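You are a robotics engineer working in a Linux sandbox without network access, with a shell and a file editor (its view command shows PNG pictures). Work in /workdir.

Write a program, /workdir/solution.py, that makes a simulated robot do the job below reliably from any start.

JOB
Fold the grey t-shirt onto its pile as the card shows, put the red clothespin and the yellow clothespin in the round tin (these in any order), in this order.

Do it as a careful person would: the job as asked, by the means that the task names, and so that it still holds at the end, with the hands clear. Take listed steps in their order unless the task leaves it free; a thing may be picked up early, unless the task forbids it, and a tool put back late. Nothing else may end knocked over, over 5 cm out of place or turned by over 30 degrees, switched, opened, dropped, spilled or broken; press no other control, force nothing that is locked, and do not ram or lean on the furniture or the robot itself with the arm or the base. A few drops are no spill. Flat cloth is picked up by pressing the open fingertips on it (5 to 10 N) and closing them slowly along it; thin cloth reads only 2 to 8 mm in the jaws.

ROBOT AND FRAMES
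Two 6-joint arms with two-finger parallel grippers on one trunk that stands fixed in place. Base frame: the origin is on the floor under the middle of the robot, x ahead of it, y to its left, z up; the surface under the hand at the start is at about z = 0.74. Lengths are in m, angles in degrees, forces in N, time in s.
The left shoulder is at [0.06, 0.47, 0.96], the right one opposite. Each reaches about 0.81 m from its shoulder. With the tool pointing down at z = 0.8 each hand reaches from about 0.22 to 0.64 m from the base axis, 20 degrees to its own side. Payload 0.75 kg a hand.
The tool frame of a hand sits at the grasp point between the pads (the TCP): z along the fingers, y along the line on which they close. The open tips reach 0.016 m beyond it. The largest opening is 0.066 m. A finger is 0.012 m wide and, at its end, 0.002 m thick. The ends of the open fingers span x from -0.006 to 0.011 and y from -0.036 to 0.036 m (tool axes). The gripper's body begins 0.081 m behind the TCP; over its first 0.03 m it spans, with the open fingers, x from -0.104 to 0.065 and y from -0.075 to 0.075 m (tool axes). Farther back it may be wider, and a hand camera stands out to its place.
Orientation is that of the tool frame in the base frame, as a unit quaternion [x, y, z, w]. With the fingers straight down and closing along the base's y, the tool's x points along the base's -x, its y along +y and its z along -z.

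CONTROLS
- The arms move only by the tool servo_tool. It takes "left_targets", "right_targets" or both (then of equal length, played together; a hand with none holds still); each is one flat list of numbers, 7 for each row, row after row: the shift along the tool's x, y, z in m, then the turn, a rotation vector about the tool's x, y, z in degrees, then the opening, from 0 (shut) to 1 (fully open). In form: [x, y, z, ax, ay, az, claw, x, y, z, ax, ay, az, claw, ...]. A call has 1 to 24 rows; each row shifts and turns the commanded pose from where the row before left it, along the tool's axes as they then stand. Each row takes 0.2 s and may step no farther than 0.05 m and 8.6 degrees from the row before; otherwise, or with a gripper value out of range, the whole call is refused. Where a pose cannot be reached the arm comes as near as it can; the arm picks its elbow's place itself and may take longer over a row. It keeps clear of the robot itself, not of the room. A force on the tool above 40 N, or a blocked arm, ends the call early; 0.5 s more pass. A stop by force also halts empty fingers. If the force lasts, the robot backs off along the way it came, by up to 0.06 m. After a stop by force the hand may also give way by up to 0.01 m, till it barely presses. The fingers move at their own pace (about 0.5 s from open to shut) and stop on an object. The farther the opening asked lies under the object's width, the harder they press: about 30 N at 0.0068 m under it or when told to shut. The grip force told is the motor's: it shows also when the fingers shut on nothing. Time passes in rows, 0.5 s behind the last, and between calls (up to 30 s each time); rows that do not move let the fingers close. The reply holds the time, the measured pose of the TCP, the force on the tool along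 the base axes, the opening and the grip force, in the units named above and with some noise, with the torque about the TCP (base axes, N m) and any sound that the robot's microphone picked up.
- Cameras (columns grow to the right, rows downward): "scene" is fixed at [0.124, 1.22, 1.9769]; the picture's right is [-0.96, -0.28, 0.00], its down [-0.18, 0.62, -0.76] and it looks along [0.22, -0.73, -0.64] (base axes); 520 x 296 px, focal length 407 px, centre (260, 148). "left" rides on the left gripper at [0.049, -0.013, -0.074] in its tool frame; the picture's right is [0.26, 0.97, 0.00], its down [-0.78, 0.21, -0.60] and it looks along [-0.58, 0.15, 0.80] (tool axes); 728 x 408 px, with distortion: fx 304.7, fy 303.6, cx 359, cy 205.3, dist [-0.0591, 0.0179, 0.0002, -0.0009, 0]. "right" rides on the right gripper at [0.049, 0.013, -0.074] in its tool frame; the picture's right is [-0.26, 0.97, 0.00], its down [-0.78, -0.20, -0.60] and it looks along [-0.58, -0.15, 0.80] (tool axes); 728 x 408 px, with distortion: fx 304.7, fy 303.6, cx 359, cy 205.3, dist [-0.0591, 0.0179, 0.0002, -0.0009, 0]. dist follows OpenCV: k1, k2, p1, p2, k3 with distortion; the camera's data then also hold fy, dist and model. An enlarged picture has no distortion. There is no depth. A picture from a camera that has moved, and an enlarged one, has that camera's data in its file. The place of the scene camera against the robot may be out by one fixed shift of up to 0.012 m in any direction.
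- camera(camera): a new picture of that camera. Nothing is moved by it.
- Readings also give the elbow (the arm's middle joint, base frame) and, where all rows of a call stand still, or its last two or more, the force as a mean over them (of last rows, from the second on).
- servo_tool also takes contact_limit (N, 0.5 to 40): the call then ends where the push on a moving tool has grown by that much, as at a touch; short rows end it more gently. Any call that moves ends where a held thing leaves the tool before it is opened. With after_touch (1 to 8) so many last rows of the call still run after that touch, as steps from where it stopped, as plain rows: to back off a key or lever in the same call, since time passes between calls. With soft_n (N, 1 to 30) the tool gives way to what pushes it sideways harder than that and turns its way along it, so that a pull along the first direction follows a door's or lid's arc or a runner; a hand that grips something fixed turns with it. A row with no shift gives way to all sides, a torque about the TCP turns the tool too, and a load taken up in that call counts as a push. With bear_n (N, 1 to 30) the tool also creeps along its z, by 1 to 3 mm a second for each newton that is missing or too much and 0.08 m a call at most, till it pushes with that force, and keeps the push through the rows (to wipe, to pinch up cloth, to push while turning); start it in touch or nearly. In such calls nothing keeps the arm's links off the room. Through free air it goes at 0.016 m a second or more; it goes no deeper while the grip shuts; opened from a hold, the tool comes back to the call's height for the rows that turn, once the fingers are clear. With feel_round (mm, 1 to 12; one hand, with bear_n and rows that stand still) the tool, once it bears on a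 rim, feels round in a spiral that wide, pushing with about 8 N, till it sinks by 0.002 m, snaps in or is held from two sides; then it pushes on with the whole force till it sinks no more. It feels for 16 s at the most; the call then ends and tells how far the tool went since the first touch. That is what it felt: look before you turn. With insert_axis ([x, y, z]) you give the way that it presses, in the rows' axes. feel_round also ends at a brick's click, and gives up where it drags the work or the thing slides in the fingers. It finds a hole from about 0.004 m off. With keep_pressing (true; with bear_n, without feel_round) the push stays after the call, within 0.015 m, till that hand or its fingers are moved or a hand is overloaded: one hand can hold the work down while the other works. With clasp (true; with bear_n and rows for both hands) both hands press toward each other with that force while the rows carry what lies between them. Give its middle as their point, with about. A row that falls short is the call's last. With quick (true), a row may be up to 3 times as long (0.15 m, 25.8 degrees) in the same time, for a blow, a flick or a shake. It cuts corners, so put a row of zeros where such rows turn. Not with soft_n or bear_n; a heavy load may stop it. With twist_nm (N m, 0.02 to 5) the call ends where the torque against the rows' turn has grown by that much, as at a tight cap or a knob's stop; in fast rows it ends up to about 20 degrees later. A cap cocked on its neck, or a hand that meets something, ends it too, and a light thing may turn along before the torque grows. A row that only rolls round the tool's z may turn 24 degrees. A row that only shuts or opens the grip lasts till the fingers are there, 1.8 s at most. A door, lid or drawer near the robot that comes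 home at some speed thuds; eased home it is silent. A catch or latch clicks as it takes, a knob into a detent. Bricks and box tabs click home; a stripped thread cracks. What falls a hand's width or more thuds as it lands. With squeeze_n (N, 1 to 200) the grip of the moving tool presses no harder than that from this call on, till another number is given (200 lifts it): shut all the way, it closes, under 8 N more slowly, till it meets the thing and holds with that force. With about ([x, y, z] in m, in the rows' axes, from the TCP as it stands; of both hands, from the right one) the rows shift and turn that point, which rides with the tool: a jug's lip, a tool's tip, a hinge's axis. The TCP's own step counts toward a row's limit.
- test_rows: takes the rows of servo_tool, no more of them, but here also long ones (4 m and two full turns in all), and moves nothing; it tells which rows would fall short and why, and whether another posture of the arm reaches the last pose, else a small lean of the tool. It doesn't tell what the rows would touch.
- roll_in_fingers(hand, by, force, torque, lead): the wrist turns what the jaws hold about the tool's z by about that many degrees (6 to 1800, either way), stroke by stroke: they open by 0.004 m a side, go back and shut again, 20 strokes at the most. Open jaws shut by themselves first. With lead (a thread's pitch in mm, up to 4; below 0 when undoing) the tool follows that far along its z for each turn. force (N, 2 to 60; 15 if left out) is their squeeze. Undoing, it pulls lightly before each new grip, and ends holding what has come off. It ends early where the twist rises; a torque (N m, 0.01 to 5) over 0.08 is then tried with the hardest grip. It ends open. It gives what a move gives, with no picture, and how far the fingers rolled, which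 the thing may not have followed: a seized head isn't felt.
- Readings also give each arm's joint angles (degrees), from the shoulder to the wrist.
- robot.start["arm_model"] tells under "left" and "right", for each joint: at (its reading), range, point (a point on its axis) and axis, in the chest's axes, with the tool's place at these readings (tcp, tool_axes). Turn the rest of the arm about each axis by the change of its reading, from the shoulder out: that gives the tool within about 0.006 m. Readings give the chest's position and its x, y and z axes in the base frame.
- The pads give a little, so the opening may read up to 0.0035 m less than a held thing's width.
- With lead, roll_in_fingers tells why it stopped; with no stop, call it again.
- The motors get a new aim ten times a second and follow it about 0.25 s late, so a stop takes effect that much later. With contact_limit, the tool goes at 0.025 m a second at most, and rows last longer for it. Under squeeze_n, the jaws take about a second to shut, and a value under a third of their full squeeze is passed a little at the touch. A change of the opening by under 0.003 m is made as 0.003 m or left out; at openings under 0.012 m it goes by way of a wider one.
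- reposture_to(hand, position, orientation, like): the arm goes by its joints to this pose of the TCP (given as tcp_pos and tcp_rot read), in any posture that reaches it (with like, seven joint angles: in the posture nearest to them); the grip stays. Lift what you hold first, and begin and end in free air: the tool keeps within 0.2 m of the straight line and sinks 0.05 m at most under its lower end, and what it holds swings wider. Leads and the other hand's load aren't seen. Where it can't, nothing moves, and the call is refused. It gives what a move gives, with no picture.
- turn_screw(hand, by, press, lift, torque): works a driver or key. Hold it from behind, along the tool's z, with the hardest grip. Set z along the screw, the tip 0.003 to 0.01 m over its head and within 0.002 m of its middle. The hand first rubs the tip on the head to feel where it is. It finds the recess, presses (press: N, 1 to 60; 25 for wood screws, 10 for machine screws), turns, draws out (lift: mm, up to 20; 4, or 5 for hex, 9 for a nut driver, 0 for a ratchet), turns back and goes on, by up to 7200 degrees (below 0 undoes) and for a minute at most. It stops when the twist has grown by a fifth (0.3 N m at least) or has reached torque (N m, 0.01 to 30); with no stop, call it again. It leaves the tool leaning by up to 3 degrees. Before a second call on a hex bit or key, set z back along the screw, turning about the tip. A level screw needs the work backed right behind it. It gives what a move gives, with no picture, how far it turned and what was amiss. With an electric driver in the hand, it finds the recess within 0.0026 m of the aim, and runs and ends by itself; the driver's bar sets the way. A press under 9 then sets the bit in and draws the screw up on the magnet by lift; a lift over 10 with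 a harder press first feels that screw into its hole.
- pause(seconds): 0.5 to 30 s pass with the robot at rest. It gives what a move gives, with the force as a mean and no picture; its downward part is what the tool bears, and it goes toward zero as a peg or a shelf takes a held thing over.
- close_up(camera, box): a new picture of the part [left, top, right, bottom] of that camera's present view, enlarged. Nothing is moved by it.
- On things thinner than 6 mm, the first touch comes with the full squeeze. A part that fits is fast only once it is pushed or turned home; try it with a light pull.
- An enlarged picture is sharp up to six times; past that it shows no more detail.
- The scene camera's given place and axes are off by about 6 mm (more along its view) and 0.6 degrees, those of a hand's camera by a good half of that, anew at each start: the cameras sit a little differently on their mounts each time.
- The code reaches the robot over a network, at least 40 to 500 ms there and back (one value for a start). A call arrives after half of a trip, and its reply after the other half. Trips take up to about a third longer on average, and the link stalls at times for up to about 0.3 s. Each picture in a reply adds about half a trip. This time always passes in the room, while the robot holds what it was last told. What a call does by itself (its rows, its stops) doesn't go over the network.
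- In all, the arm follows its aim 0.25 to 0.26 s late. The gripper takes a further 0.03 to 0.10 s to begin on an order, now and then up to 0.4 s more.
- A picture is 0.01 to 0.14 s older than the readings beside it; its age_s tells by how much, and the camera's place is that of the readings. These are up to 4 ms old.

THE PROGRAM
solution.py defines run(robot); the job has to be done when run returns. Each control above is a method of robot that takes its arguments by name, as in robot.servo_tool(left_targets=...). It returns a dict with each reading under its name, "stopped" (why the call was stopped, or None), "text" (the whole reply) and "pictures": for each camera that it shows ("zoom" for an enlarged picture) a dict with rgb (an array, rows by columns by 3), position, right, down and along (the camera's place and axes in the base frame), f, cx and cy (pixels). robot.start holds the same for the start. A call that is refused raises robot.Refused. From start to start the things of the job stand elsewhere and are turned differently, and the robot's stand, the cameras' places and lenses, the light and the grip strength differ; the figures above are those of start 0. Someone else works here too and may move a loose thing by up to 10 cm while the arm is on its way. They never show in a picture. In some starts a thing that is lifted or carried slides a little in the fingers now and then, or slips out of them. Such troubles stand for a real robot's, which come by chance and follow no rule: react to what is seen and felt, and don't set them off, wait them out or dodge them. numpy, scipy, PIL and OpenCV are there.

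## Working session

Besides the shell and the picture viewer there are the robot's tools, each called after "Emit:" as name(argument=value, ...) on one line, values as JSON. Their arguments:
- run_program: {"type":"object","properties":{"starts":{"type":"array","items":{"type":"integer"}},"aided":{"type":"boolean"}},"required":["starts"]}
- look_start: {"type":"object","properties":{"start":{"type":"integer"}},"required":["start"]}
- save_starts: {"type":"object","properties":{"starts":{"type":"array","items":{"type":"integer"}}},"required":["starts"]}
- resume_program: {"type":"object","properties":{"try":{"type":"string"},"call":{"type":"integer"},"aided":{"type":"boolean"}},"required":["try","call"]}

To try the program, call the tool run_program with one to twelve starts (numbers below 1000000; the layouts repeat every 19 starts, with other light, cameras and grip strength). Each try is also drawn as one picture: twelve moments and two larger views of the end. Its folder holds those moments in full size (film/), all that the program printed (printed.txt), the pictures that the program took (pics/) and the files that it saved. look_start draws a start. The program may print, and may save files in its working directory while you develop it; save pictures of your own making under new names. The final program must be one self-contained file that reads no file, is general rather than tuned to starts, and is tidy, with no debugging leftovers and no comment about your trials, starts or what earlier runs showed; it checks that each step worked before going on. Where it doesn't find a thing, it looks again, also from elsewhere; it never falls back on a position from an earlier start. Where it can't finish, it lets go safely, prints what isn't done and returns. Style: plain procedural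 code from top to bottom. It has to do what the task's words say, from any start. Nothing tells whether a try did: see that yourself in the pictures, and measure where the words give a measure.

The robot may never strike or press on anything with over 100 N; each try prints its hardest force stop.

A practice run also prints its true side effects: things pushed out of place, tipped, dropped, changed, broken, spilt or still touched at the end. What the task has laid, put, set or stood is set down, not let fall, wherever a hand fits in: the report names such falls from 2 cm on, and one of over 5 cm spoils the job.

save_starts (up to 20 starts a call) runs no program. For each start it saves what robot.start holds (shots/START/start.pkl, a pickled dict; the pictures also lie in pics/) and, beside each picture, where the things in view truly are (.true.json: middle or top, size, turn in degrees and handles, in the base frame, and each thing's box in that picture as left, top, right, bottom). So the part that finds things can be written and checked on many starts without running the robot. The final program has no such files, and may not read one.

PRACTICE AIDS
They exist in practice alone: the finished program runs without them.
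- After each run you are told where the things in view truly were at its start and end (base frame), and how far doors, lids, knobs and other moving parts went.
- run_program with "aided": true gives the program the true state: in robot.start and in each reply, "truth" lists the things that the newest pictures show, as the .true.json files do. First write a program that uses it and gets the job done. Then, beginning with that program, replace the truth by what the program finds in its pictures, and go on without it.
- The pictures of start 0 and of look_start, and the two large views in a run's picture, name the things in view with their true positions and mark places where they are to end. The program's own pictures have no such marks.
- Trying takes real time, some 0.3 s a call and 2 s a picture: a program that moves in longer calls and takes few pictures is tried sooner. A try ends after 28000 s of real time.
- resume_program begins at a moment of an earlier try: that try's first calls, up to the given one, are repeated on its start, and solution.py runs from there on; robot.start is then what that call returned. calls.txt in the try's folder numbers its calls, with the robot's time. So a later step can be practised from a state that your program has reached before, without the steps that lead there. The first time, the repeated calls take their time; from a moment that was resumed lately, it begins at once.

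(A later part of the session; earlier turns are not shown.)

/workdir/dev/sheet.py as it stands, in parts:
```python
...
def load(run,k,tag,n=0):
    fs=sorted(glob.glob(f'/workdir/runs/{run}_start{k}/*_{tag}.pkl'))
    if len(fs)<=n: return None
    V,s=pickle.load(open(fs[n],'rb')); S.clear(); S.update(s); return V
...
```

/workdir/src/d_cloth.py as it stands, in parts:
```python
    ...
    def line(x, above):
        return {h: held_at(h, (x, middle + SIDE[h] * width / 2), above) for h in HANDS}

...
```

```bash
cd /workdir; cat src/c_things.py src/d_cloth.py dev/dbg.py dev/exp2.py
```

```text
# ---------------------------------------------------------------- the tin and the clothespins

def opening(hand):
    return S["reply"][hand + "_opening"]


def height(hand):
    return fingertips(*where(hand))[2] - TABLE


def other(hand):
    return HANDS[hand == "left"]


def span(hand, xy):
    """Level distance from a shoulder."""
    return np.linalg.norm(np.asarray(xy)[..., :2] - SHOULDER[hand][:2], axis=-1)


def tips_at(xy, above, R, grip=None):
    """Waypoint with the fingertips so far above a place on the table."""
    return tcp_for(at(xy, TABLE + above), R), R, grip


def rise(hands, above):
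    """Take the hands straight up till the fingertips are at least so high."""
    low = {h: (S["aim"][h][0] + (above - height(h)) * UP, None, None) for h in hands if height(h) < above - 0.02}
    if low:
        move(low)


def stand_back(hand):
    """Bring a hand out of the other one's way."""
    if S["aim"][hand][0][2] < 1.25 and span(hand, S["aim"][hand][0]) > 0.33:
        rise([hand], 0.15)
        move({hand: (vec(0.3, 0.42 * SIDE[hand], 1.05), tool(90), 0.6)})


def obstacles(*ignored):
    blocked = ~S["table"] | S["tall"] | S["pile"]["mask"] | S["heap"]
    for name, (middle, _) in S["things"].items():
        if name not in ignored:
            blocked |= spot_of(middle, SIZE[name])
    return blocked


def look_for(name, hand):
    """Find a thing afresh: from close by, else from above, else from all round."""
    stand_back(other(hand))
    found = find_thing(look_at(hand, S["things"][name][0], 0.36), name)
    for postures in ([OVERVIEW], SURVEY[2:8]):
        if found is None:
            found = find_thing([view for q in postures for view in views_from(q)], name)
    if found is not None:
        S["things"][name] = found
    return found is not None


def plan_carry(name, goal, steepest=44):
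    """Hand, place of the grip against the thing's middle, and the tool's axes at both ends; or None.

    The tin is taken by its wall and keeps its heading; a clothespin is taken across its middle.
    """
    start, turn = S["things"][name]
    if name in PINS:
        grips = [(turn + side + off, 0) for side in (90, -90) for off in (0, -12, 12)]
        swings, above = sorted(range(-180, 180, 15), key=abs), 0.0
    else:
        grips = [(closing, side) for closing in range(0, 360, 12) for side in (1, -1)]
        swings, above = [0], 0.025
    for lean in sorted(range(-28, steepest + 1, 4), key=abs):
        plans = []
        for hand, (closing, side) in itertools.product(HANDS, grips):
            R, offset = tool(closing, lean, closing - 90), side * (TIN_RADIUS - 0.002) * toward(closing)
            first = tips_at(start + offset, above, R)[:2]
            if max(span(hand, start), span(hand, goal)) > 0.75 or not reaches(hand, *first):
                continue
            for swing in swings:
                last = tips_at(goal + offset, above, spin(2, swing) @ R)[:2]
                if reaches(hand, *last):
                    rolls = joints_for(hand, *first)[5], joints_for(hand, *last)[5]
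                    skew = abs(wrap(closing - turn - 90, 180)) if name in PINS else 0
                    cost = max(np.abs(rolls)) + abs(rolls[0] - rolls[1]) + 8 * skew + 200 * span(hand, goal)
                    plans.append((cost, hand, offset, R, last[1]))
                    break
        if plans:
            return min(plans, key=lambda plan: plan[0])[1:]
    return None


def lower_to(hand, xy, above, R, grip, rows=()):
    """Bring the fingertips down to a height over a place, making up for the arm's lag."""
    move({hand: tips_at(xy, above + 0.035, R)}, {hand: tips_at(xy, above + 0.02, R), "step": 0.015})
    p = tips_at(xy, above, R)[0] + np.clip(lag(hand), -0.012, 0.012)
    return move({hand: (p, R, None), "step": 0.01}, {"rows": 1}, {hand: (None, None, grip)}, *rows)


def carry(name, goal, plan, drop=0.0, over=0.02):
    """Take a thing to a place, so far over the table, and set it down. Returns False if it got lost."""
    hand, offset, first, last = plan
    start = S["things"][name][0]
    above = 0.003 if name in PINS else TIN_RIM - TABLE - 0.022
    move({hand: tips_at(start + offset, 0.13, first, 0.6)})
    held = lower_to(hand, start + offset, above, first, 0.0) and (name not in PINS or opening(hand) > 0.006)
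    if held:
        held = move({hand: tips_at(start + offset, above + over, first), "step": 0.02},
                    {hand: tips_at(goal + offset, above + over, last), "step": 0.03})
        held = held and (name not in PINS or opening(hand) > 0.006)
    if held:
        if over > 0.04:
            move({hand: tips_at(goal + offset + lag(hand)[:2], above + drop + 0.03, last), "step": 0.02})
        p = tips_at(goal + offset, above + drop, last)[0] + np.clip(lag(hand), -0.01, 0.01) * vec(1, 1, 0) - 0.004 * UP
        move({hand: (p, last, None), "step": 0.01}, {"rows": 2})
        S["things"][name] = goal, S["things"][name][1] + heading(last[:2, 1]) - heading(first[:2, 1])
    p, R, _ = S["aim"][hand]
    move({hand: (None, None, 0.42)}, {hand: (p - 0.07 * R[:, 2], R, None), "step": 0.025},
         {hand: (p - 0.07 * R[:, 2] + 0.08 * UP, R, 0.6)})
    return held


def way_to(name, goal, blocked):
    """The next place to take a thing to: the goal itself, or a corner or change of hands on the way."""
    start = S["things"][name][0]
    room = clearance(blocked)
    need = min(SIZE[name] + 0.015, value_at(room, start), value_at(room, goal)) - 0.003
    stops = np.vstack([goal, GRID[::10, ::10][room[::10, ::10] > SIZE[name] + 0.01]])
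    shares = np.linspace(0, 1, 25)[:, None, None]
    cost = 0.1 * (np.arange(len(stops)) > 0)
    for end in (start, goal):
        tight = np.maximum(need - value_at(room, end + shares * (stops - end)).min(0), 0)
        stretch = np.min([np.maximum(span(h, stops), span(h, end)) for h in HANDS], axis=0)
        cost = cost + np.linalg.norm(stops - end, axis=1) + (50 if name == "tin" else 2) * tight
        cost = cost + 3 * np.maximum(stretch - 0.62, 0) + 50 * np.maximum(stretch - 0.715, 0)
    return stops[np.argmin(cost)]


def nearer_hand(*places):
    return min(HANDS, key=lambda h: max(span(h, xy) for xy in places))


def bring(name, goal, near_enough=0.025):
    """Move a thing over the table to a place, leg by leg, looking at it before and after each."""
    hand = nearer_hand(S["things"][name][0], goal)
    for _ in range(6):
        if not look_for(name, hand):
            return False
        start = S["things"][name][0]
        if length(goal - start) < near_enough:
            return True
        blocked = obstacles(name)
        stop = way_to(name, goal, blocked)
        plan = plan_carry(name, stop)
        while plan is None and length(stop - start) > 0.03:
            stop = stop + 0.015 * unit(start - stop)
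            plan = plan_carry(name, stop)
        if plan is None:
            return False
        hand = plan[0]
        stand_back(other(hand))
        line = start + np.linspace(0, 1, 25)[:, None] * (stop - start)
        free = name == "tin" or value_at(clearance(blocked & S["table"]), line).min() > 0.04
        carry(name, stop, plan, over=0.02 if free else 0.11)
    return False


def parking_place(name, taken, *ignored):
    """A place for a thing that is well clear of the area that the shirt needs."""
    start, size = S["things"][name][0], SIZE[name]
    places = GRID[::5, ::5].reshape(-1, 2)
    aside = value_at(clearance(taken), places) - size
    room = value_at(clearance(obstacles(name, *ignored) & S["table"]), places) - size
    edge = value_at(clearance(~S["table"]), places) - size
    stretch = np.min([span(h, places) for h in HANDS], axis=0)
    direct = np.min([np.maximum(span(h, places), span(h, start)) for h in HANDS], axis=0) < 0.715
    score = (np.minimum(aside, 0.05) + 0.25 * np.minimum(aside, 0.1) + 2 * np.minimum(room, 0.03)
             + 4 * np.minimum(edge, 0.01) + 0.02 * direct + 0.015 * (places[:, 1] > 0.1) - 0.04 * np.linalg.norm(places - start, axis=1)
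             - 0.3 * np.maximum(stretch - 0.62, 0) - 9 * np.maximum(stretch - 0.71, 0) - (stretch < 0.22))
    return places[np.argmax(score)]


def clear_work_area():
    """Put the clothespins and the tin aside, so that the shirt can be spread."""
    corners = [(-0.3, -0.31), (0.2, -0.31), (0.22, 0.0), (0.28, 0.04), (0.28, 0.15), (0.18, 0.26), (-0.3, 0.28)]
    taken = patch(S["spot"] + np.array(corners)) | S["pile"]["mask"] | S["tall"]
    home = S["things"]["tin"][0]
    place = parking_place("tin", taken, *PINS)
    corner = way_to("tin", place, obstacles("tin", *PINS))
    lane = cv2.polylines(np.zeros(taken.shape, np.uint8), [cell_of([home, corner, place])], False, 1) > 0
    for pin in sorted(PINS, key=lambda pin: -S["things"][pin][0][1]):
        bring(pin, parking_place(pin, taken | grown(lane, TIN_RADIUS - 0.02) | spot_of(place, TIN_RADIUS), "tin"))
    if look_for("tin", nearer_hand(home)):
        S["tin home"] = S["things"]["tin"][0]
        bring("tin", place, 0.02)
# ---------------------------------------------------------------- handling cloth

JOINT_STIFFNESS = vec(150, 150, 150, 50, 50, 50)


def pinch_axes(hand, xy, closing, slack):
    """Tool axes for a pinch: the closing line level and near a heading, the tool as upright as can be."""
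    choices = []
    outward = xy + 0.008 * toward(bearing(hand, xy))
    for off, flip in itertools.product(range(-slack, slack + 1, 10), (0, 180)):
        turn = closing + off + flip
        for lean in sorted(range(-27, 46, 3), key=abs):
            R = tool(turn, lean, turn - 90)
            p = tips_at(outward, 0.0, R)[0]
            if reaches(hand, p, R):
                choices.append((abs(lean) + 0.3 * abs(off) + 0.12 * abs(joints_for(hand, p, R)[5]), R))
                break
    return min(choices, key=lambda choice: choice[0])[1] if choices else None


def pressing(hand, p, R, force):
    """The change of aim that makes the soft arm press its fingertips straight down."""
    q, step = joints_for(hand, p, R), 0.01
    slope = np.array([fingertips(*pose_of(hand, q + e)) - fingertips(p, R) for e in step * np.eye(6)]) / np.radians(step)
    give = slope.T @ (slope[:, 2] / JOINT_STIFFNESS)
    return -give / give[2] * np.clip(force * give[2], 0.002 * force, 0.004 * force)


def holds(hand):
    return opening(hand) > 0.0012


def pinch(grips, width=0.55, force=5.0, thickness=0.0):
    """Press open fingertips on the cloth at {hand: (place, heading, slack)}, shut them slowly, lift a little."""
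    axes = {h: pinch_axes(h, *grip) for h, grip in grips.items()}
    if any(R is None for R in axes.values()):
        return False

    def level(above, **pace):
        return dict({h: tips_at(grips[h][0], thickness + above, axes[h], width) for h in grips}, **pace)

    move(level(0.12), level(0.04), level(0.022))
    press = {}
    for h in grips:
        p = level(0.0)[h][0]
        press[h] = p + np.clip(lag(h), -0.012, 0.012) + pressing(h, p, axes[h], force), None, None
        S["closing"][h] = heading(axes[h][:2, 1])
    move(dict(press, rows=3), {"rows": 1}, dict({h: (None, None, 0.0) for h in grips}, rows=5), {"rows": 1},
         dict({h: (level(0.035)[h][0], None, None) for h in grips}, rows=2))
    return all(holds(h) for h in grips)


def held_at(hand, xy, above):
    return tips_at(xy, above, tool(S["closing"][hand]))


def let_go(hands, above=0.1):
    """Open the fingers and take them up out of the cloth."""
    move(dict({h: (None, None, 0.45) for h in hands}, rows=2),
         dict({h: (S["aim"][h][0] - 0.03 * S["aim"][h][1][:, 2], None, None) for h in hands}, rows=2),
         {h: (S["aim"][h][0] - 0.03 * S["aim"][h][1][:, 2] + above * UP, None, None) for h in hands})


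def corner_of(mask, direction, inset):
    """A place just inside the point of the outline that lies farthest toward a heading, and the way inward."""
    points = outline(mask)
    extent = points @ toward(direction)
    tip = points[np.argmax(extent)]
    inward = unit(GRID[mask & spot_of(tip, 0.05)].mean(0) - tip)
    return tip + inset * inward, heading(inward)


def lay(middle, width, depth, end, end_above):
    """Hang the shirt, so deep, between both hands and draw it toward the robot onto the table."""
    def line(x, above):
        return {h: held_at(h, (x, middle + SIDE[h] * width / 2), above) for h in HANDS}

    return move(line(end + depth + 0.01, depth + 0.03), {"rows": 3}) and all(holds(h) for h in HANDS) \
        and move(dict(line(end, end_above), step=0.04))
# ---- development only
import os, pickle, time, json
_call = call
LOG = []
T0 = time.time()
def call(name, **arguments):
    t = time.time()
    reply = _call(name, **arguments)
    LOG.append((name, arguments, {k: v for k, v in reply.items() if k != "pictures"}, time.time() - t))
    if reply.get("truth"): S["truth"] = reply["truth"]
    if reply.get("stopped") or "out of reach" in reply.get("text", ""):
        note("STOP", name, reply.get("stopped"), reply["text"][:160].replace("\n", " "), reply["text"][-200:].replace("\n", " "))
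    return reply
def note(*a):
    with np.printoptions(precision=4, suppress=True, linewidth=200), open("notes.txt", "a") as f:
        print(f"#{len(LOG)} t={S['reply']['t']:.0f} real={time.time()-T0:.0f}", *a, file=f)
def keep(name, obj):
    pickle.dump(obj, open(f"{len(LOG):03d}_{name}.pkl", "wb"))
def startno():
    import re
    return int(re.search(r"start(\d+)", os.getcwd()).group(1))
def thing(name, truth=None):
    for t in truth or S["truth"]:
        if t["name"] == name: return t
def dump():
    pickle.dump(LOG, open("log.pkl", "wb"))
def tr(tag=""):
    t = thing("grey t-shirt") if S.get("truth") else None
    if t and "own_corners" in t: note(tag, "hemA hemB slvB slvA", np.array(t["own_corners"]).tolist(), "neck", t.get("neck"), "open", t.get("lies_open"), "top", t.get("top_z"))
def snap(tag):
    call("camera", camera="scene"); tr(tag)
def seen(views, tag):
    keep(tag, (views, {k: v for k, v in S.items() if k not in ("robot", "reply")}))
    tr(tag)
    return find_shirt(views)
_pinch = pinch
def pinch(grips, **k):
    n = len(LOG); t = time.time()
    ok = _pinch(grips, **k)
    note("pinch", ok, k, "real", round(time.time() - t), [(h, g[0], round(S["closing"].get(h, 0)), "lean", round(np.degrees(np.arccos(min(1, -where(h)[1][2, 2])))), "op", opening(h), "tips", fingertips(*where(h))) for h, g in grips.items()])
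    return ok
def unfold(k):
    xc, yc = S["spot"]; near = S["near"]; S["closing"] = {}
    W = (0.55, 0.4)[k // 2 % 2]; F = (5.0, 3.0)[k // 4 % 2]; slack = (0.0, 0.015, -0.01)[k % 3]
    note("variant", W, F, slack)
    def take(grips):
        for w, f in ((W, F), (0.65, 7.0)):
            if pinch(grips, width=w, force=f): return True
            grips = {h: g for h, g in grips.items() if not holds(h)}
        raise RuntimeError("pinch")
    shirt = seen(look(), "heap")
    g, inward = corner_of(shirt["mask"], 85, 0.022)
    if span("left", g) > 0.68:
        take({"right": (g, inward + 90, 90)})
        move({"right": held_at("right", (0.42, 0.04), 0.06), "left": (vec(0.3, 0.4, 1.1), tool(60), 0.6)}, {"right": held_at("right", (0.41, 0.07), 0.015)})
        let_go(["right"])
        p, R, grip = watching("left", (0.42, 0.05), 0.4)
        move({"right": (vec(0.3, -0.35, 1.05), tool(120), 0.6), "left": (p, R, grip)}, {"rows": 2})
        shirt = seen([photograph("left")], "dragged")
        g, inward = corner_of(shirt["mask"], 100, 0.022)
    else:
        move({"right": (vec(0.3, -0.35, 1.05), tool(120), 0.6)})
    take({"left": (g, inward + 90, 90)})
    move({"left": held_at("left", (0.42, -0.05), 0.59)}, {"rows": 3})
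    snap("hang")
    move({"left": held_at("left", (0.40, 0.33), 0.30), "right": watching("right", (0.42, 0.04), 0.42), "step": 0.04}, {"rows": 2})
    shirt = seen([photograph("right")], "tail")
    g, inward = corner_of(shirt["mask"], -90, 0.022)
    take({"right": (g, inward + 90, 90)})
    yd = yc - 0.03
    lay(yd, 0.55, 0.36, near - 0.02, 0.08)
    snap("diag laid")
    move({h: held_at(h, (near + 0.04, yd + SIDE[h] * 0.27), 0.015) for h in HANDS})
    let_go(["left"])
    shirt = seen(views_from(OVERVIEW, ["left"]), "diag")
    shirt = seen(look_at("left", (near + 0.26, yd), 0.45), "diag2")
    g, inward = corner_of(shirt["mask"], 25, 0.022)
    take({"left": (g, inward + 90, 90)})
    line = g - fingertips(*where("right"))[:2]
    note("hold", length(line), heading(line))
    for h in HANDS: S["closing"][h] += 90 - heading(line) if h == "left" else 0
    lay(yc, length(line) + slack, 0.43, near - 0.01, 0.07)
    snap("lay1 laid")
    move({h: held_at(h, (near + 0.04, yc + SIDE[h] * length(line) / 2), 0.012) for h in HANDS})
    let_go(HANDS)
    shirt = seen(look(), "lay1")
    a, ia = corner_of(shirt["mask"] & (GRID[..., 0] > near + 0.15), 65, 0.022)
    b, ib = corner_of(shirt["mask"] & (GRID[..., 0] > near + 0.15), -50, 0.025)
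    c = heading(a - b) + (90, 0)[k % 2]
    take({"left": (a, c, 20), "right": (b, c, 20)})
    note("hold", length(a - b), heading(a - b))
    for h in HANDS: S["closing"][h] += 90 - heading(a - b)
    lay(yc, length(a - b) + slack, 0.43, near - 0.01, 0.07)
    snap("lay2 laid")
    move({h: held_at(h, (near + 0.04, yc + SIDE[h] * length(a - b) / 2), 0.012) for h in HANDS})
    let_go(HANDS)
    shirt = seen(look(), "lay2")
def run(robot):
    begin(robot)
    try:
        note("missing", survey(), S["things"], S["near"], S["left"], S["spot"])
        clear_work_area()
        note("parked", S["things"])
        unfold(startno())
    except Exception:
        import traceback
        note(traceback.format_exc()); print("EXC")
    finally:
        dump()
```

```bash
cd /workdir; cat dev/sheet.py dev/big.py dev/ld.py dev/fake2.py dev/fk2.py dev/tl.py dev/build.sh; ls runs/007_start11 runs/007_start11/film; cat runs/007_start11/notes.txt | cut -c1-330
```

```text
"""sheet.py run tags starts : charts of kept views"""
exec(open('/workdir/dev/ld.py').read())
def load(run,k,tag,n=0):
    fs=sorted(glob.glob(f'/workdir/runs/{run}_start{k}/*_{tag}.pkl'))
    if len(fs)<=n: return None
    V,s=pickle.load(open(fs[n],'rb')); S.clear(); S.update(s); return V
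def tile(run,k,tag,n=0,box=(.14,.74,-.36,.40),gain=1.6):
    V=load(run,k,tag,n)
    if V is None: return np.zeros((int((box[1]-box[0])/CELL),int((box[3]-box[2])/CELL),3),np.uint8)
    sh=find_shirt(V); c=merged([chart(v,TABLE+.004) for v in V]); im=np.ascontiguousarray(255*(c['rgb']/255)**(1/gain)*c['seen'][...,None])
    if sh: draw(im,outline(sh['mask']),(0,255,255))
    t=[t for t in S.get('truth',[]) if t['name']=='grey t-shirt']
    if t and 'own_corners' in t[0]:
        for p,col in zip(t[0]['own_corners']+[t[0]['neck']],[(255,0,0),(0,0,255),(0,200,255),(255,120,0),(0,255,0)]): dot(im,p[:2],col)
    return show(im,f'{k} {tag}',box)
if __name__=='__main__':
    run,tags,ks=sys.argv[1],sys.argv[2].split(','),sys.argv[3].split(',')
    w=int(sys.argv[4]) if len(sys.argv)>4 else 380
    mont([tile(run,k,t) for k in ks for t in tags],'/workdir/v/a.png',len(tags) if len(tags)>2 else 4,w)
import sys; sys.path.insert(0,'/workdir/dev')
from sheet import *
def fine(V,box,z=TABLE+.004,res=0.0007):
    X,Y=np.meshgrid(np.arange(box[1],box[0],-res),np.arange(box[3],box[2],-res),indexing='ij'); P=np.dstack([X,Y,X*0+z]); best=np.full(X.shape,9.); out=np.zeros(X.shape+(3,),np.uint8)
    for v in V:
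        px,place=pixels_of(v,P); sl=np.hypot(X-place[0],Y-place[1])/(place[2]-z); ok=(cv2.remap(v['clear'],px,None,cv2.INTER_NEAREST)>0)&(sl<best)
        out[ok]=cv2.remap(v['picture']['rgb'],px,None,cv2.INTER_CUBIC)[ok]; best[ok]=sl[ok]
    out=(255*(out/255)**0.6).astype(np.uint8)[...,::-1].copy()
    for x in np.arange(np.ceil(box[0]/.05)*.05,box[1],.05):
        for y in np.arange(np.ceil(box[2]/.05)*.05,box[3],.05): cv2.circle(out,(int((box[3]-y)/res),int((box[1]-x)/res)),1,(0,0,255),-1)
        cv2.putText(out,'%.2f'%x,(0,int((box[1]-x)/res)+4),0,.4,(255,0,0),1)
    for y in np.arange(np.ceil(box[2]/.05)*.05,box[3],.05): cv2.putText(out,'%.2f'%y,(int((box[3]-y)/res)-14,10),0,.4,(255,0,0),1)
    return out
if __name__=='__main__':
    ims=[]
    for a in sys.argv[1:]:
        r,k,t,*n=a.split(':'); ims.append(fine(load(r,k,t,int(n[0]) if n else 0),(.18,.72,-.3,.34)))
    mont(ims,'/workdir/v/a.png',2,ims[0].shape[1])
import sys,glob,pickle,json,os; sys.path.insert(0,'/workdir/dev')
import numpy as np, cv2
from mont import mont
np.set_printoptions(precision=3,suppress=True,linewidth=200)
for f in sorted(glob.glob('/workdir/src/[a-y]_*.py')): exec(compile(open(f).read(),f,'exec'))
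def load_survey(k):
    v,e=pickle.load(open(glob.glob(f'/workdir/runs/00[56]_start{k}/027_survey.pkl')[0],'rb')); S.clear(); S['errors']=e; return v
def truth(k): return json.load(open(f'/workdir/shots/{k%19}/pics/000_scene.true.json'))['things']
def th(k,name): return next((t for t in truth(k) if t['name']==name),None)
def show(im,label='',box=None):
    im=np.asarray(im)
    if im.ndim==2: im=np.dstack([im*(255 if im.dtype==bool else 1)]*3)
    im=np.clip(im,0,255).astype(np.uint8)
    if box: (c0,r0),(c1,r1)=cell_of(np.array(box).reshape(2,2).T); im=im[max(r0,0):r1,max(c0,0):c1]
    im=im[::-1,::-1,::-1].copy(); cv2.putText(im,str(label),(3,16),0,0.55,(0,255,0),1,cv2.LINE_AA); return im
def draw(im,pts,col,closed=True): cv2.polylines(im,[cell_of(np.array(pts))],closed,col,1)
def dot(im,p,col,r=3): cv2.circle(im,tuple(int(v) for v in cell_of(np.array(p))),r,col,-1)
"""dry run with real survey data and scripted perception"""
import sys; sys.path.insert(0,'/workdir/dev')
from fake import *
import glob
k=int(sys.argv[1]); d=f'/tmp/fake_start{k}'; os.makedirs(d,exist_ok=True); os.chdir(d)
if os.path.exists('notes.txt'): os.remove('notes.txt')
V,E=pickle.load(open(glob.glob(f'/workdir/runs/00[56]_start{k%19}/027_survey.pkl')[0],'rb'))
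S=sol.S
def survey():
    for q in sol.SURVEY: sol.views_from(q)
    S['errors']=E; sol.map_table(V); S['things']={n:sol.find_thing(V[4:],n) for n in sol.SIZE}; S['heap']=sol.find_shirt(V[-2:])['mask']
    S['errors']={h:np.zeros(12) for h in E}; return []
sol.survey=survey
sol.find_thing0=sol.find_thing
def ft(views,n): return sol.find_thing0(views,n) if len(views)>4 else S['things'][n]
sol.find_thing=ft
sol.opening=lambda h:0.01
sol.keep=lambda *a:None
exec(open(sys.argv[2]).read())
f=Fake(k); sol.run(f); report(f); print(open('notes.txt').read() if len(sys.argv)>3 else ''.join(l for l in open('notes.txt') if not l.startswith('#') or 'Trace' in l))
def seen(views,tag):
    n=S['near']; xc,yc=S['spot']
    P={'dragged':[(0.41,0.09),(0.55,-0.2),(0.35,-0.2)],'tail':[(0.42,0.04),(0.5,0.3),(0.35,0.3)],
       'diag':[(n+.02,.28),(n+.33,.03),(n+.33,-.1),(n+.02,-.28)]}
    P['diag2']=P['diag']; P['lay1']=P['lay2']=[(n,yc+.24),(n+.3,yc+.23),(n+.39,yc+.14),(n+.29,yc+.05),(n+.29,yc-.24),(n,yc-.24)]
    return {'mask':S['heap'] if tag=='heap' else sol.patch(np.array(P[tag]))}
sol.seen=seen
import pickle,sys,numpy as np
L=pickle.load(open(f'/workdir/runs/{sys.argv[1]}/log.pkl','rb')); a0,a1=int(sys.argv[2]),int(sys.argv[3]); pt=0
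for i,(n,a,r,t) in enumerate(L,1):
    if 't' not in r:
        if a0<=i<=a1: print(i,n,'real %.0f'%t)
        continue
    if a0<=i<=a1:
        rows=len(a.get('left_targets',a.get('right_targets',[])))//7
        hs=''.join(h[0] for h in('left','right') if h+'_targets' in a)
        print(i,n[:6],hs,rows,'t %.1f'%r['t'],'extra %.1f'%(r['t']-pt-rows*.2),'real %.0f'%t,*[f"{h[0]} {np.round(r[h+'_tcp_pos'],3)} {r[h+'_opening']} {r[h+'_grasp_force']}" for h in('left','right') if h+'_targets' in a],(r['stopped'] or '')[:70])
    pt=r['t']
#!/bin/bash
# build.sh parts... -> solution.py
cd /workdir; : > solution.py; for f in "$@"; do cat $f >> solution.py; printf '\n\n' >> solution.py; done; python3 -m py_compile solution.py
runs/007_start11:
068_heap.pkl
074_dragged.pkl
080_tail.pkl
091_diag.pkl
093_diag2.pkl
104_lay1.pkl
114_lay2.pkl
calls.txt
film
film.png
log.pkl
notes.txt
pics
printed.txt
solution.py

runs/007_start11/film:
00_0s.png
01_18s.png
02_44s.png
03_56s.png
04_79s.png
05_96s.png
06_116s.png
07_142s.png
08_171s.png
09_184s.png
10_217s.png
11_251s.png
#30 t=31 real=79 missing [] {'tin': (array([0.682, 0.164]), 0.0), 'red': (array([0.4093, 0.0707]), 98.737994076552), 'yellow': (array([0.3111, 0.0344]), -59.85899985062799)} 0.28200000000000014 0.40000000000000113 [0.394 0.04 ]
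#65 t=116 real=181 parked {'tin': (array([0.6893, 0.3347]), 0.0), 'red': (array([ 0.3415, -0.3607]), 85.84139710996116), 'yellow': (array([ 0.3356, -0.741 ]), -60.42762257167476)}
#65 t=116 real=181 variant 0.4 5.0 -0.01
#68 t=120 real=187 heap hemA hemB slvB slvA [[0.584, -0.3, 0.746], [0.6, -0.249, 0.742], [0.65, -0.297, 0.741], [0.602, -0.123, 0.747]] neck [0.665, -0.22, 0.742] open 0.2 top 0.82
#70 t=130 real=236 pinch True {'width': 0.4, 'force': 5.0} real 49 [('right', array([ 0.6053, -0.146 ]), 158, 'lean', 18, 'op', 0.003, 'tips', array([ 0.6049, -0.1443,  0.7655]))]
#74 t=139 real=311 dragged hemA hemB slvB slvA [[0.525, -0.228, 0.745], [0.536, -0.183, 0.742], [0.622, -0.236, 0.741], [0.402, 0.087, 0.742]] neck [0.565, -0.074, 0.742] open 0.37 top 0.802
#76 t=146 real=378 pinch True {'width': 0.4, 'force': 5.0} real 67 [('left', array([0.4118, 0.0663]), 27, 'lean', 2, 'op', 0.0029, 'tips', array([0.4061, 0.0704, 0.7609]))]
#78 t=150 real=434 hang hemA hemB slvB slvA [[0.48, 0.0, 1.004], [0.375, -0.071, 0.83], [0.453, -0.027, 0.871], [0.429, -0.061, 1.32]] neck [0.396, -0.05, 1.109] open 0.12 top 1.36
#80 t=154 real=472 tail hemA hemB slvB slvA [[0.44, 0.246, 0.742], [0.327, 0.011, 0.742], [0.464, 0.084, 0.741], [0.388, 0.346, 1.043]] neck [0.398, 0.262, 0.793] open 0.25 top 1.051
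#82 t=171 real=593 STOP servo_tool stopped in row 12 (right hand): the held thing left the tool; the commanded pose is now the measured one t: 170.8 left_tcp_pos: [0.3936, 0.3237, 1.0576] left_tcp_rot: [0.529, 0.847, -0.041, 0.002] left_force: [0.6, -0.8, -0.4] left_wrist_torque: [0.15, 0.01, 0.0] l sition: [-0.0001, -0.0, 0.960
#82 t=171 real=593 pinch False {'width': 0.4, 'force': 5.0} real 121 [('right', array([0.3795, 0.024 ]), -179, 'lean', 2, 'op', 0.0, 'tips', array([0.3764, 0.0216, 0.7639]))]
#84 t=177 real=643 pinch True {'width': 0.65, 'force': 7.0} real 50 [('right', array([0.3795, 0.024 ]), -179, 'lean', 2, 'op', 0.0032, 'tips', array([0.3752, 0.0193, 0.7634]))]
#87 t=184 real=785 diag laid hemA hemB slvB slvA [[0.393, -0.051, 0.743], [0.242, -0.273, 0.8], [0.52, -0.148, 0.746], [0.254, 0.295, 0.825]] neck [0.444, 0.121, 0.742] open 0.56 top 0.841
#91 t=193 real=1004 diag hemA hemB slvB slvA [[0.393, -0.052, 0.743], [0.288, -0.268, 0.742], [0.52, -0.148, 0.745], [0.309, 0.265, 0.75]] neck [0.442, 0.121, 0.742] open 0.5 top 0.775
#93 t=197 real=1090 diag2 hemA hemB slvB slvA [[0.393, -0.052, 0.743], [0.288, -0.268, 0.742], [0.52, -0.148, 0.745], [0.309, 0.265, 0.75]] neck [0.442, 0.121, 0.742] open 0.5 top 0.775
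#95 t=208 real=1349 pinch True {'width': 0.4, 'force': 5.0} real 259 [('left', array([0.4689, 0.071 ]), 120, 'lean', 1, 'op', 0.003, 'tips', array([0.4691, 0.0724, 0.7604]))]
#95 t=208 real=1349 hold 0.3601493384550923 65.71311906224685
#98 t=216 real=1500 lay1 laid hemA hemB slvB slvA [[0.506, -0.156, 0.742], [0.278, -0.152, 0.797], [0.439, 0.122, 0.752], [0.503, 0.236, 0.744]] neck [0.27, 0.224, 0.783] open 0.56 top 0.83
#104 t=227 real=1544 lay1 hemA hemB slvB slvA [[0.507, -0.156, 0.742], [0.285, -0.159, 0.75], [0.441, 0.122, 0.751], [0.503, 0.236, 0.744]] neck [0.265, 0.228, 0.738] open 0.55 top 0.784
#106 t=236 real=1583 pinch True {'width': 0.4, 'force': 5.0} real 39 [('left', array([0.5007, 0.2145]), 89, 'lean', 1, 'op', 0.0034, 'tips', array([0.4974, 0.2145, 0.7631])), ('right', array([ 0.4973, -0.1374]), 89, 'lean', 1, 'op', 0.0021, 'tips', array([ 0.4904, -0.1392,  0.7618]))]
#106 t=236 real=1583 hold 0.35191135936980517 89.45753213324181
#109 t=243 real=1641 lay2 laid hemA hemB slvB slvA [[0.292, -0.148, 0.806], [0.488, -0.161, 0.742], [0.67, 0.1, 0.741], [0.283, 0.219, 0.813]] neck [0.46, 0.271, 0.742] open 0.81 top 0.826
#114 t=251 real=1671 lay2 hemA hemB slvB slvA [[0.314, -0.151, 0.742], [0.488, -0.161, 0.742], [0.67, 0.1, 0.741], [0.324, 0.234, 0.75]] neck [0.461, 0.271, 0.742] open 0.8 top 0.769
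```

View /workdir/start0/pics/000_scene.png

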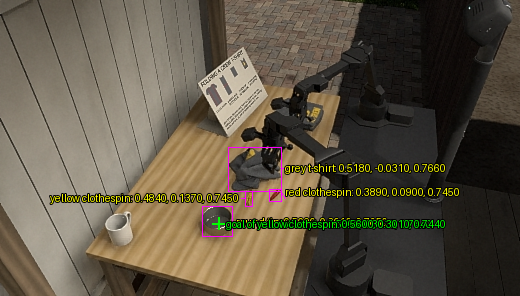

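```bash
cd /workdir; python3 dev/sheet.py 007 heap,diag,lay1,lay2 0,1,3,11 380
```

```text
(no output)
```

View /workdir/v/a.png

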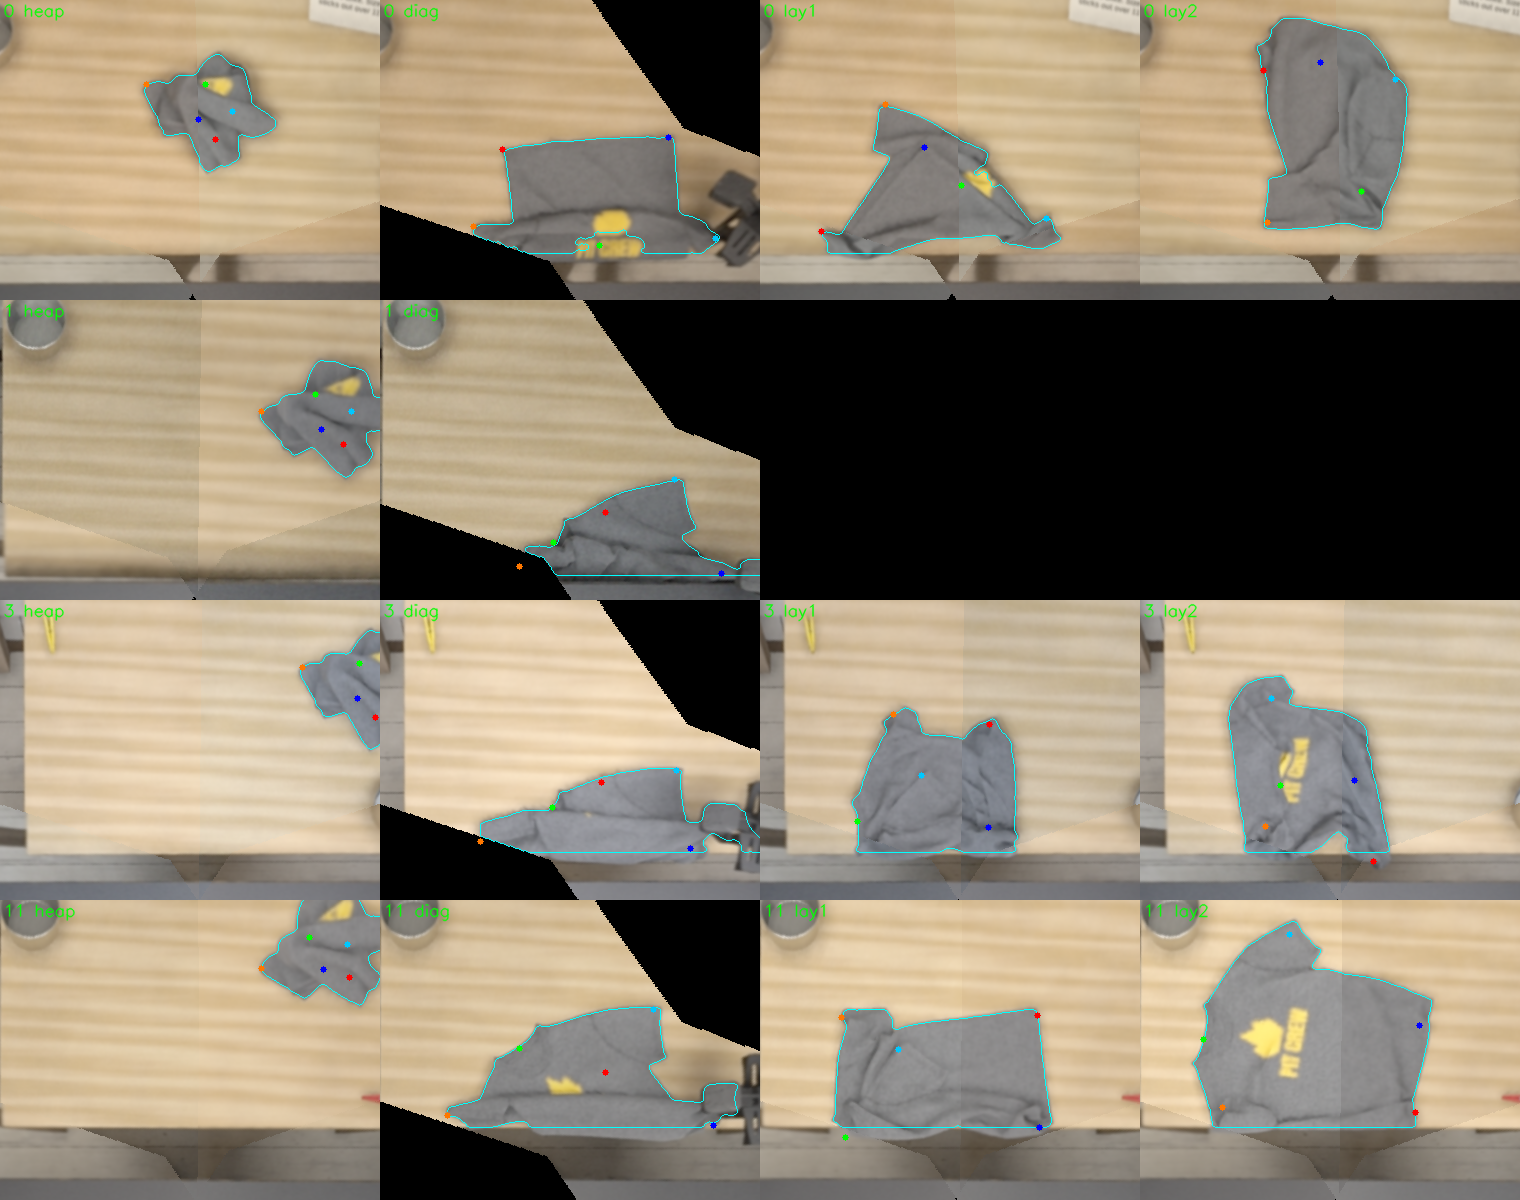

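```bash
cd /workdir
cat dev/t_park.py dev/ov4.py dev/fake.py; python3 - <<'E'
import json
t=json.load(open('/workdir/shots/0/pics/000_scene.true.json'))
for x in t['things']: print(x)
print({k:v for k,v in t.items() if k!='things'})
E
python3 dev/t_park.py
```

```text
exec(open('/workdir/dev/ld.py').read())
import time
ims=[]
for k in range(19):
    V=load_survey(k); ok=map_table(V); t=time.time()
    S['things']={n:find_thing(V[4:],n) for n in SIZE}; t1=time.time()-t
    e=lambda n,m:None if S['things'][n] is None else ((S['things'][n][0]-vec(*th(k,m)['centre'][:2]))*1000).round()
    sh=find_shirt(V[-2:]); S['heap']=sh['mask']
    print(k,e('tin','round tin'),e('red','red clothespin'),e('yellow','yellow clothespin'),round(t1,1),end=' | ')
    im=np.ascontiguousarray(sh['chart']['rgb']*sh['chart']['seen'][...,None]); im[S['tall']]*=vec(1,.5,.5); im[~S['table']]*=0.5
    def fake_carry(name,goal,plan,drop=0,over=0):
        draw(im,[S['things'][name][0],goal],(0,0,255) if plan[0]=='left' else (0,255,0),False)
        R=plan[2]; print(name[0],plan[0][0],round(np.degrees(np.arccos(-R[2,2]))),over,end='; ')
        S['things'][name]=goal,S['things'][name][1]+heading(plan[3][:2,1])-heading(R[:2,1]); return True
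    carry=fake_carry; look_for=lambda *a:True; stand_back=lambda h:None
    t=time.time(); clear_work_area(); print(round(time.time()-t,1))
    for n,(p,_) in S['things'].items(): cv2.circle(im,tuple(int(v) for v in cell_of(p)),int(SIZE[n]/CELL),{'tin':(255,255,255),'red':(255,0,0),'yellow':(255,255,0)}[n],2)
    draw(im,S['spot']+np.array([(-0.3, -0.31), (0.2, -0.31), (0.22, 0.0), (0.28, 0.04), (0.28, 0.15), (0.18, 0.26), (-0.3, 0.28)]),(0,255,255))
    ims.append(show(im,k))
mont(ims,'/workdir/v/a.png',4,480)
import sys; sys.path.insert(0,'/workdir/dev')
from ov3 import *
core=(X>0.195)&(X<0.69)&(abs(Y)<0.33)
def score(q):
    if not(-60<q[1]<60 and 28<q[2]<150 and 15<q[4]<116 and abs(q[5])<162 and abs(q[3])<70): return -9
    s,p,R,c=both(q)
    if p[1]<0.13 or c[1]<0.12 or p[2]>1.45 or p[0]>0.6 or p[2]<1.05: return -9
    return np.where(s<3,1-0.4*s,0).mean()-3*(s[core]>3).mean()
rng=np.random.default_rng(0); ims=[]
for q0,rl,rh in [((-35,-9,47,-11,86,-160),-162,-150),((-35,-9,47,-11,86,-140),-141,-120),((-28,-8,51,-46,109,-96),-110,-80),((-25,10,53,-31,118,-48),-70,-20)]:
    q=vec(*q0); b=score(q)
    for i in range(4000):
        q2=q+rng.normal(0,1,6)*rng.choice([1,3,8]); s2=score(q2) if rl<q2[5]<rh else -9
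        if s2>b:q,b=q2,s2
    s,p,R,c=both(q); print(round(b,3),q.round(),(s[core]<3).mean().round(3),'tcp',p,'cam',c,'z',R[:,2], 'own',(cover(q)[0]<3).mean())
    s1=cover(q)[0]
    ims.append(np.dstack([np.where(s<3,255*(1-.6*s),0),np.where(s1<3,255*(1-.6*s1),0),core*80]).astype(np.uint8))
mont(ims,'/workdir/v/a.png',4,320)
"""dry run of solution.py with a kinematic stand-in robot (catches crashes and refused rows)"""
import sys,os,pickle,json,numpy as np
sys.path.insert(0,'/workdir'); sys.path.insert(0,'/workdir/dev')
from scipy.spatial.transform import Rotation as Rot
import solution as sol
class Fake:
    class Refused(Exception): pass
    def __init__(s,k):
        s.start=pickle.load(open(f'/workdir/shots/{k%19}/start.pkl','rb')); s.start['truth']=json.load(open(f'/workdir/shots/{k%19}/pics/000_scene.true.json'))['things']
        s.pose={h:[np.array(s.start[h+'_tcp_pos']),Rot.from_quat(s.start[h+'_tcp_rot']).as_matrix()] for h in ('left','right')}; s.t=0; s.op={'left':.066,'right':.066}; s.trace=[]
    def rep(s):
        r=dict(s.start); r['t']=round(s.t,1); r['pictures']=dict(r['pictures'],zoom=r['pictures']['scene']); r['stopped']=None; r['text']=''
        for h,(p,R) in s.pose.items():
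            r[h+'_tcp_pos']=list(p); r[h+'_tcp_rot']=list(Rot.from_matrix(R).as_quat()); r[h+'_opening']=max(0.003,s.op[h])
            q=sol.joints_for(h,p,R)
            if q is not None: r[h+'_joint angles']=list(np.insert(q*(sol.MIRROR if h=='left' else 1),2,0))
        return r
    def servo_tool(s,**k):
        tr={}
        for h in s.pose:
            if h+'_targets' in k:
                rows=np.array(k[h+'_targets']).reshape(-1,7); assert 1<=len(rows)<=24; m=3 if k.get('quick') else 1; bad=0; tr[h]=[]
                for r in rows:
                    assert np.linalg.norm(r[:3])<=0.05*m and (np.linalg.norm(r[3:6])<=8.6*m or np.linalg.norm(r[3:5])<1e-6) and 0<=r[6]<=1,r
                    p,R=s.pose[h]; s.pose[h]=[p+R@r[:3],R@Rot.from_rotvec(r[3:6],degrees=True).as_matrix()]; s.op[h]=r[6]*0.066
                    q=sol.joints_for(h,*s.pose[h]); tr[h].append((*s.pose[h],q))
                    if q is None or q[1]>70 or q[4]>126 or abs(q[5])>175: bad+=1; last=s.pose[h][0],q
                if bad: print('!!! unreachable rows',h,bad,last)
        for i in range(len(rows)):
            P={h:(tr[h][i] if h in tr else (*s.pose[h],sol.joints_for(h,*s.pose[h]))) for h in s.pose}
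            s.trace.append(P)
        s.t+=0.2*len(rows)+0.8; return s.rep()
    def __getattr__(s,n): return lambda **k: s.rep()
def report(f):
    def pts(h,P): 
        e,w,p,R=sol.chain(h,P[h][2]); return np.array([p,p-0.1*R[:,2],w,(w+e)/2,e])
    d=[np.linalg.norm(pts('left',P)[:,None]-pts('right',P),axis=2).min() for P in f.trace if P['left'][2] is not None and P['right'][2] is not None]
    jump=max(np.abs(a[h][2]-b[h][2]).max() for a,b in zip(f.trace,f.trace[1:]) for h in a if a[h][2] is not None and b[h][2] is not None)
    print('sim time',f.t,'rows',len(f.trace),'least gap',round(min(d),3),'at row',np.argmin(d),'largest joint step',round(jump,1))
if __name__=='__main__':
    k=int(sys.argv[1]); d=f'/tmp/fake_start{k}'; os.makedirs(d,exist_ok=True); os.chdir(d)
    if os.path.exists('notes.txt'): os.remove('notes.txt')
    sol.calibrate=lambda v:0
    f=Fake(k); sol.run(f); report(f)
{'name': 'grey t-shirt', 'centre': [0.518, -0.031, 0.766], 'corners': [[0.475, -0.158, 0.77], [0.638, -0.042, 0.743], [0.562, 0.112, 0.748], [0.391, -0.016, 0.745]], 'top_z': 0.82, 'own_corners': [[0.459, -0.032, 0.746], [0.501, 0.002, 0.742], [0.515, -0.066, 0.741], [0.571, 0.105, 0.747]], 'lies_open': 0.2, 'neck': [0.57, -0.011, 0.742], 'box': [228, 147, 281, 191]}
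{'name': 'red clothespin', 'centre': [0.389, 0.09, 0.745], 'size': [0.072, 0.017, 0.011], 'yaw': 71.0, 'tilt': 0, 'foot_top_z': [0.74, 0.751], 'box': [269, 189, 281, 201]}
{'name': 'tin', 'top': [0.56, 0.301, 0.744], 'size': [0.074, 0.074], 'yaw': -118.0}
{'name': 'yellow clothespin', 'centre': [0.484, 0.137, 0.745], 'size': [0.072, 0.017, 0.011], 'yaw': -85.0, 'tilt': 0, 'foot_top_z': [0.74, 0.751], 'box': [245, 191, 252, 206]}
{'name': 'round tin', 'centre': [0.56, 0.301, 0.765], 'size': [0.112, 0.109, 0.05], 'yaw': -118.0, 'tilt': 0, 'foot_top_z': [0.74, 0.79], 'box': [202, 206, 232, 236]}
{'time_s': 0.0}
0 [-1.  0.] [1. 3.] [ 0. -1.] 1.0 | y l 0 0.11; r l 0 0.02; t l 0 0.02; 0.1
1 [0. 0.] [ 1. -3.] [-0. -1.] 1.0 | y l 0 0.02; y r 8 0.02; r r 12 0.11; t l 0 0.02; 0.1
2 [2. 0.] [ 1. -1.] [ 2. -3.] 1.1 | r l 0 0.02; r r 0 0.02; y r 0 0.11; t l 0 0.02; 0.1
3 [3. 0.] [0. 2.] [1. 1.] 1.2 | y l 12 0.02; r r 0 0.11; t r 8 0.02; 0.1
4 [-4. -3.] [-3.  2.] [-8. -2.] 1.2 | r r 16 0.11; y r 0 0.02; y r 0 0.02; y r 0 0.02; y r 0 0.02; y r 0 0.02; y r 0 0.02; t l 0 0.02; t r 0 0.02; t r 0 0.02; 0.3
5 [4. 0.] [ 4. -2.] [ 5. -1.] 1.1 | r l 0 0.02; r r 12 0.11; y r 0 0.11; t l 0 0.02; t r 0 0.02; 0.2
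6 [ 2. -4.] [3. 3.] [ 2. -1.] 1.4 | r l 0 0.02; y l 0 0.02; t l 0 0.02; 0.1
7 [-5.  1.] [-6.  4.] [-5.  3.] 1.2 | r l 12 0.02; y r 16 0.11; t r 4 0.02; t r 0 0.02; t r 0 0.02; 0.2
8 [ 7. -5.] [ 6. -7.] [ 6. -6.] 1.2 | r r 16 0.11; y r 0 0.11; t l 0 0.02; 0.1
9 [2. 2.] [6. 2.] [1. 3.] 1.2 | y l 0 0.02; r l 0 0.02; t l 0 0.02; 0.1
10 [ 7. -5.] [ 5. -6.] [ 9. -1.] 1.3 | y r 4 0.11; r r 0 0.11; t r 20 0.02; t r 0 0.02; t r 0 0.02; 0.2
11 [5. 1.] [5. 4.] [6. 1.] 1.2 | r r 16 0.02; y r 0 0.11; t l 20 0.02; 0.2
12 [-2. -4.] [-3. -2.] [-2. -1.] 1.2 | y l 0 0.02; r l 0 0.02; t l 0 0.02; 0.1
13 [2. 3.] [1. 1.] [2. 2.] 1.2 | y l 0 0.02; r l 0 0.02; t l 0 0.02; 0.1
14 [-7. -2.] [-9. -1.] [-7. -2.] 1.1 | y l 0 0.02; y r 8 0.11; r r 8 0.11; t l 16 0.02; 0.2
15 [-3.  4.] [-3.  3.] [-6. -1.] 1.0 | y l 0 0.02; r l 0 0.11; t l 0 0.02; 0.1
16 [ 2. -1.] [4. 1.] [ 2. -1.] 1.2 | r l 0 0.02; y l 0 0.02; t l 0 0.02; 0.1
17 [ 0. -2.] [ 1. -1.] [-1. -0.] 1.2 | r l 12 0.02; y r 0 0.11; t l 0 0.02; t r 0 0.02; 0.1
18 [12.  3.] [11.  0.] [12. -1.] 1.1 | r l 0 0.02; y l 0 0.02; t l 0 0.02; 0.1
```

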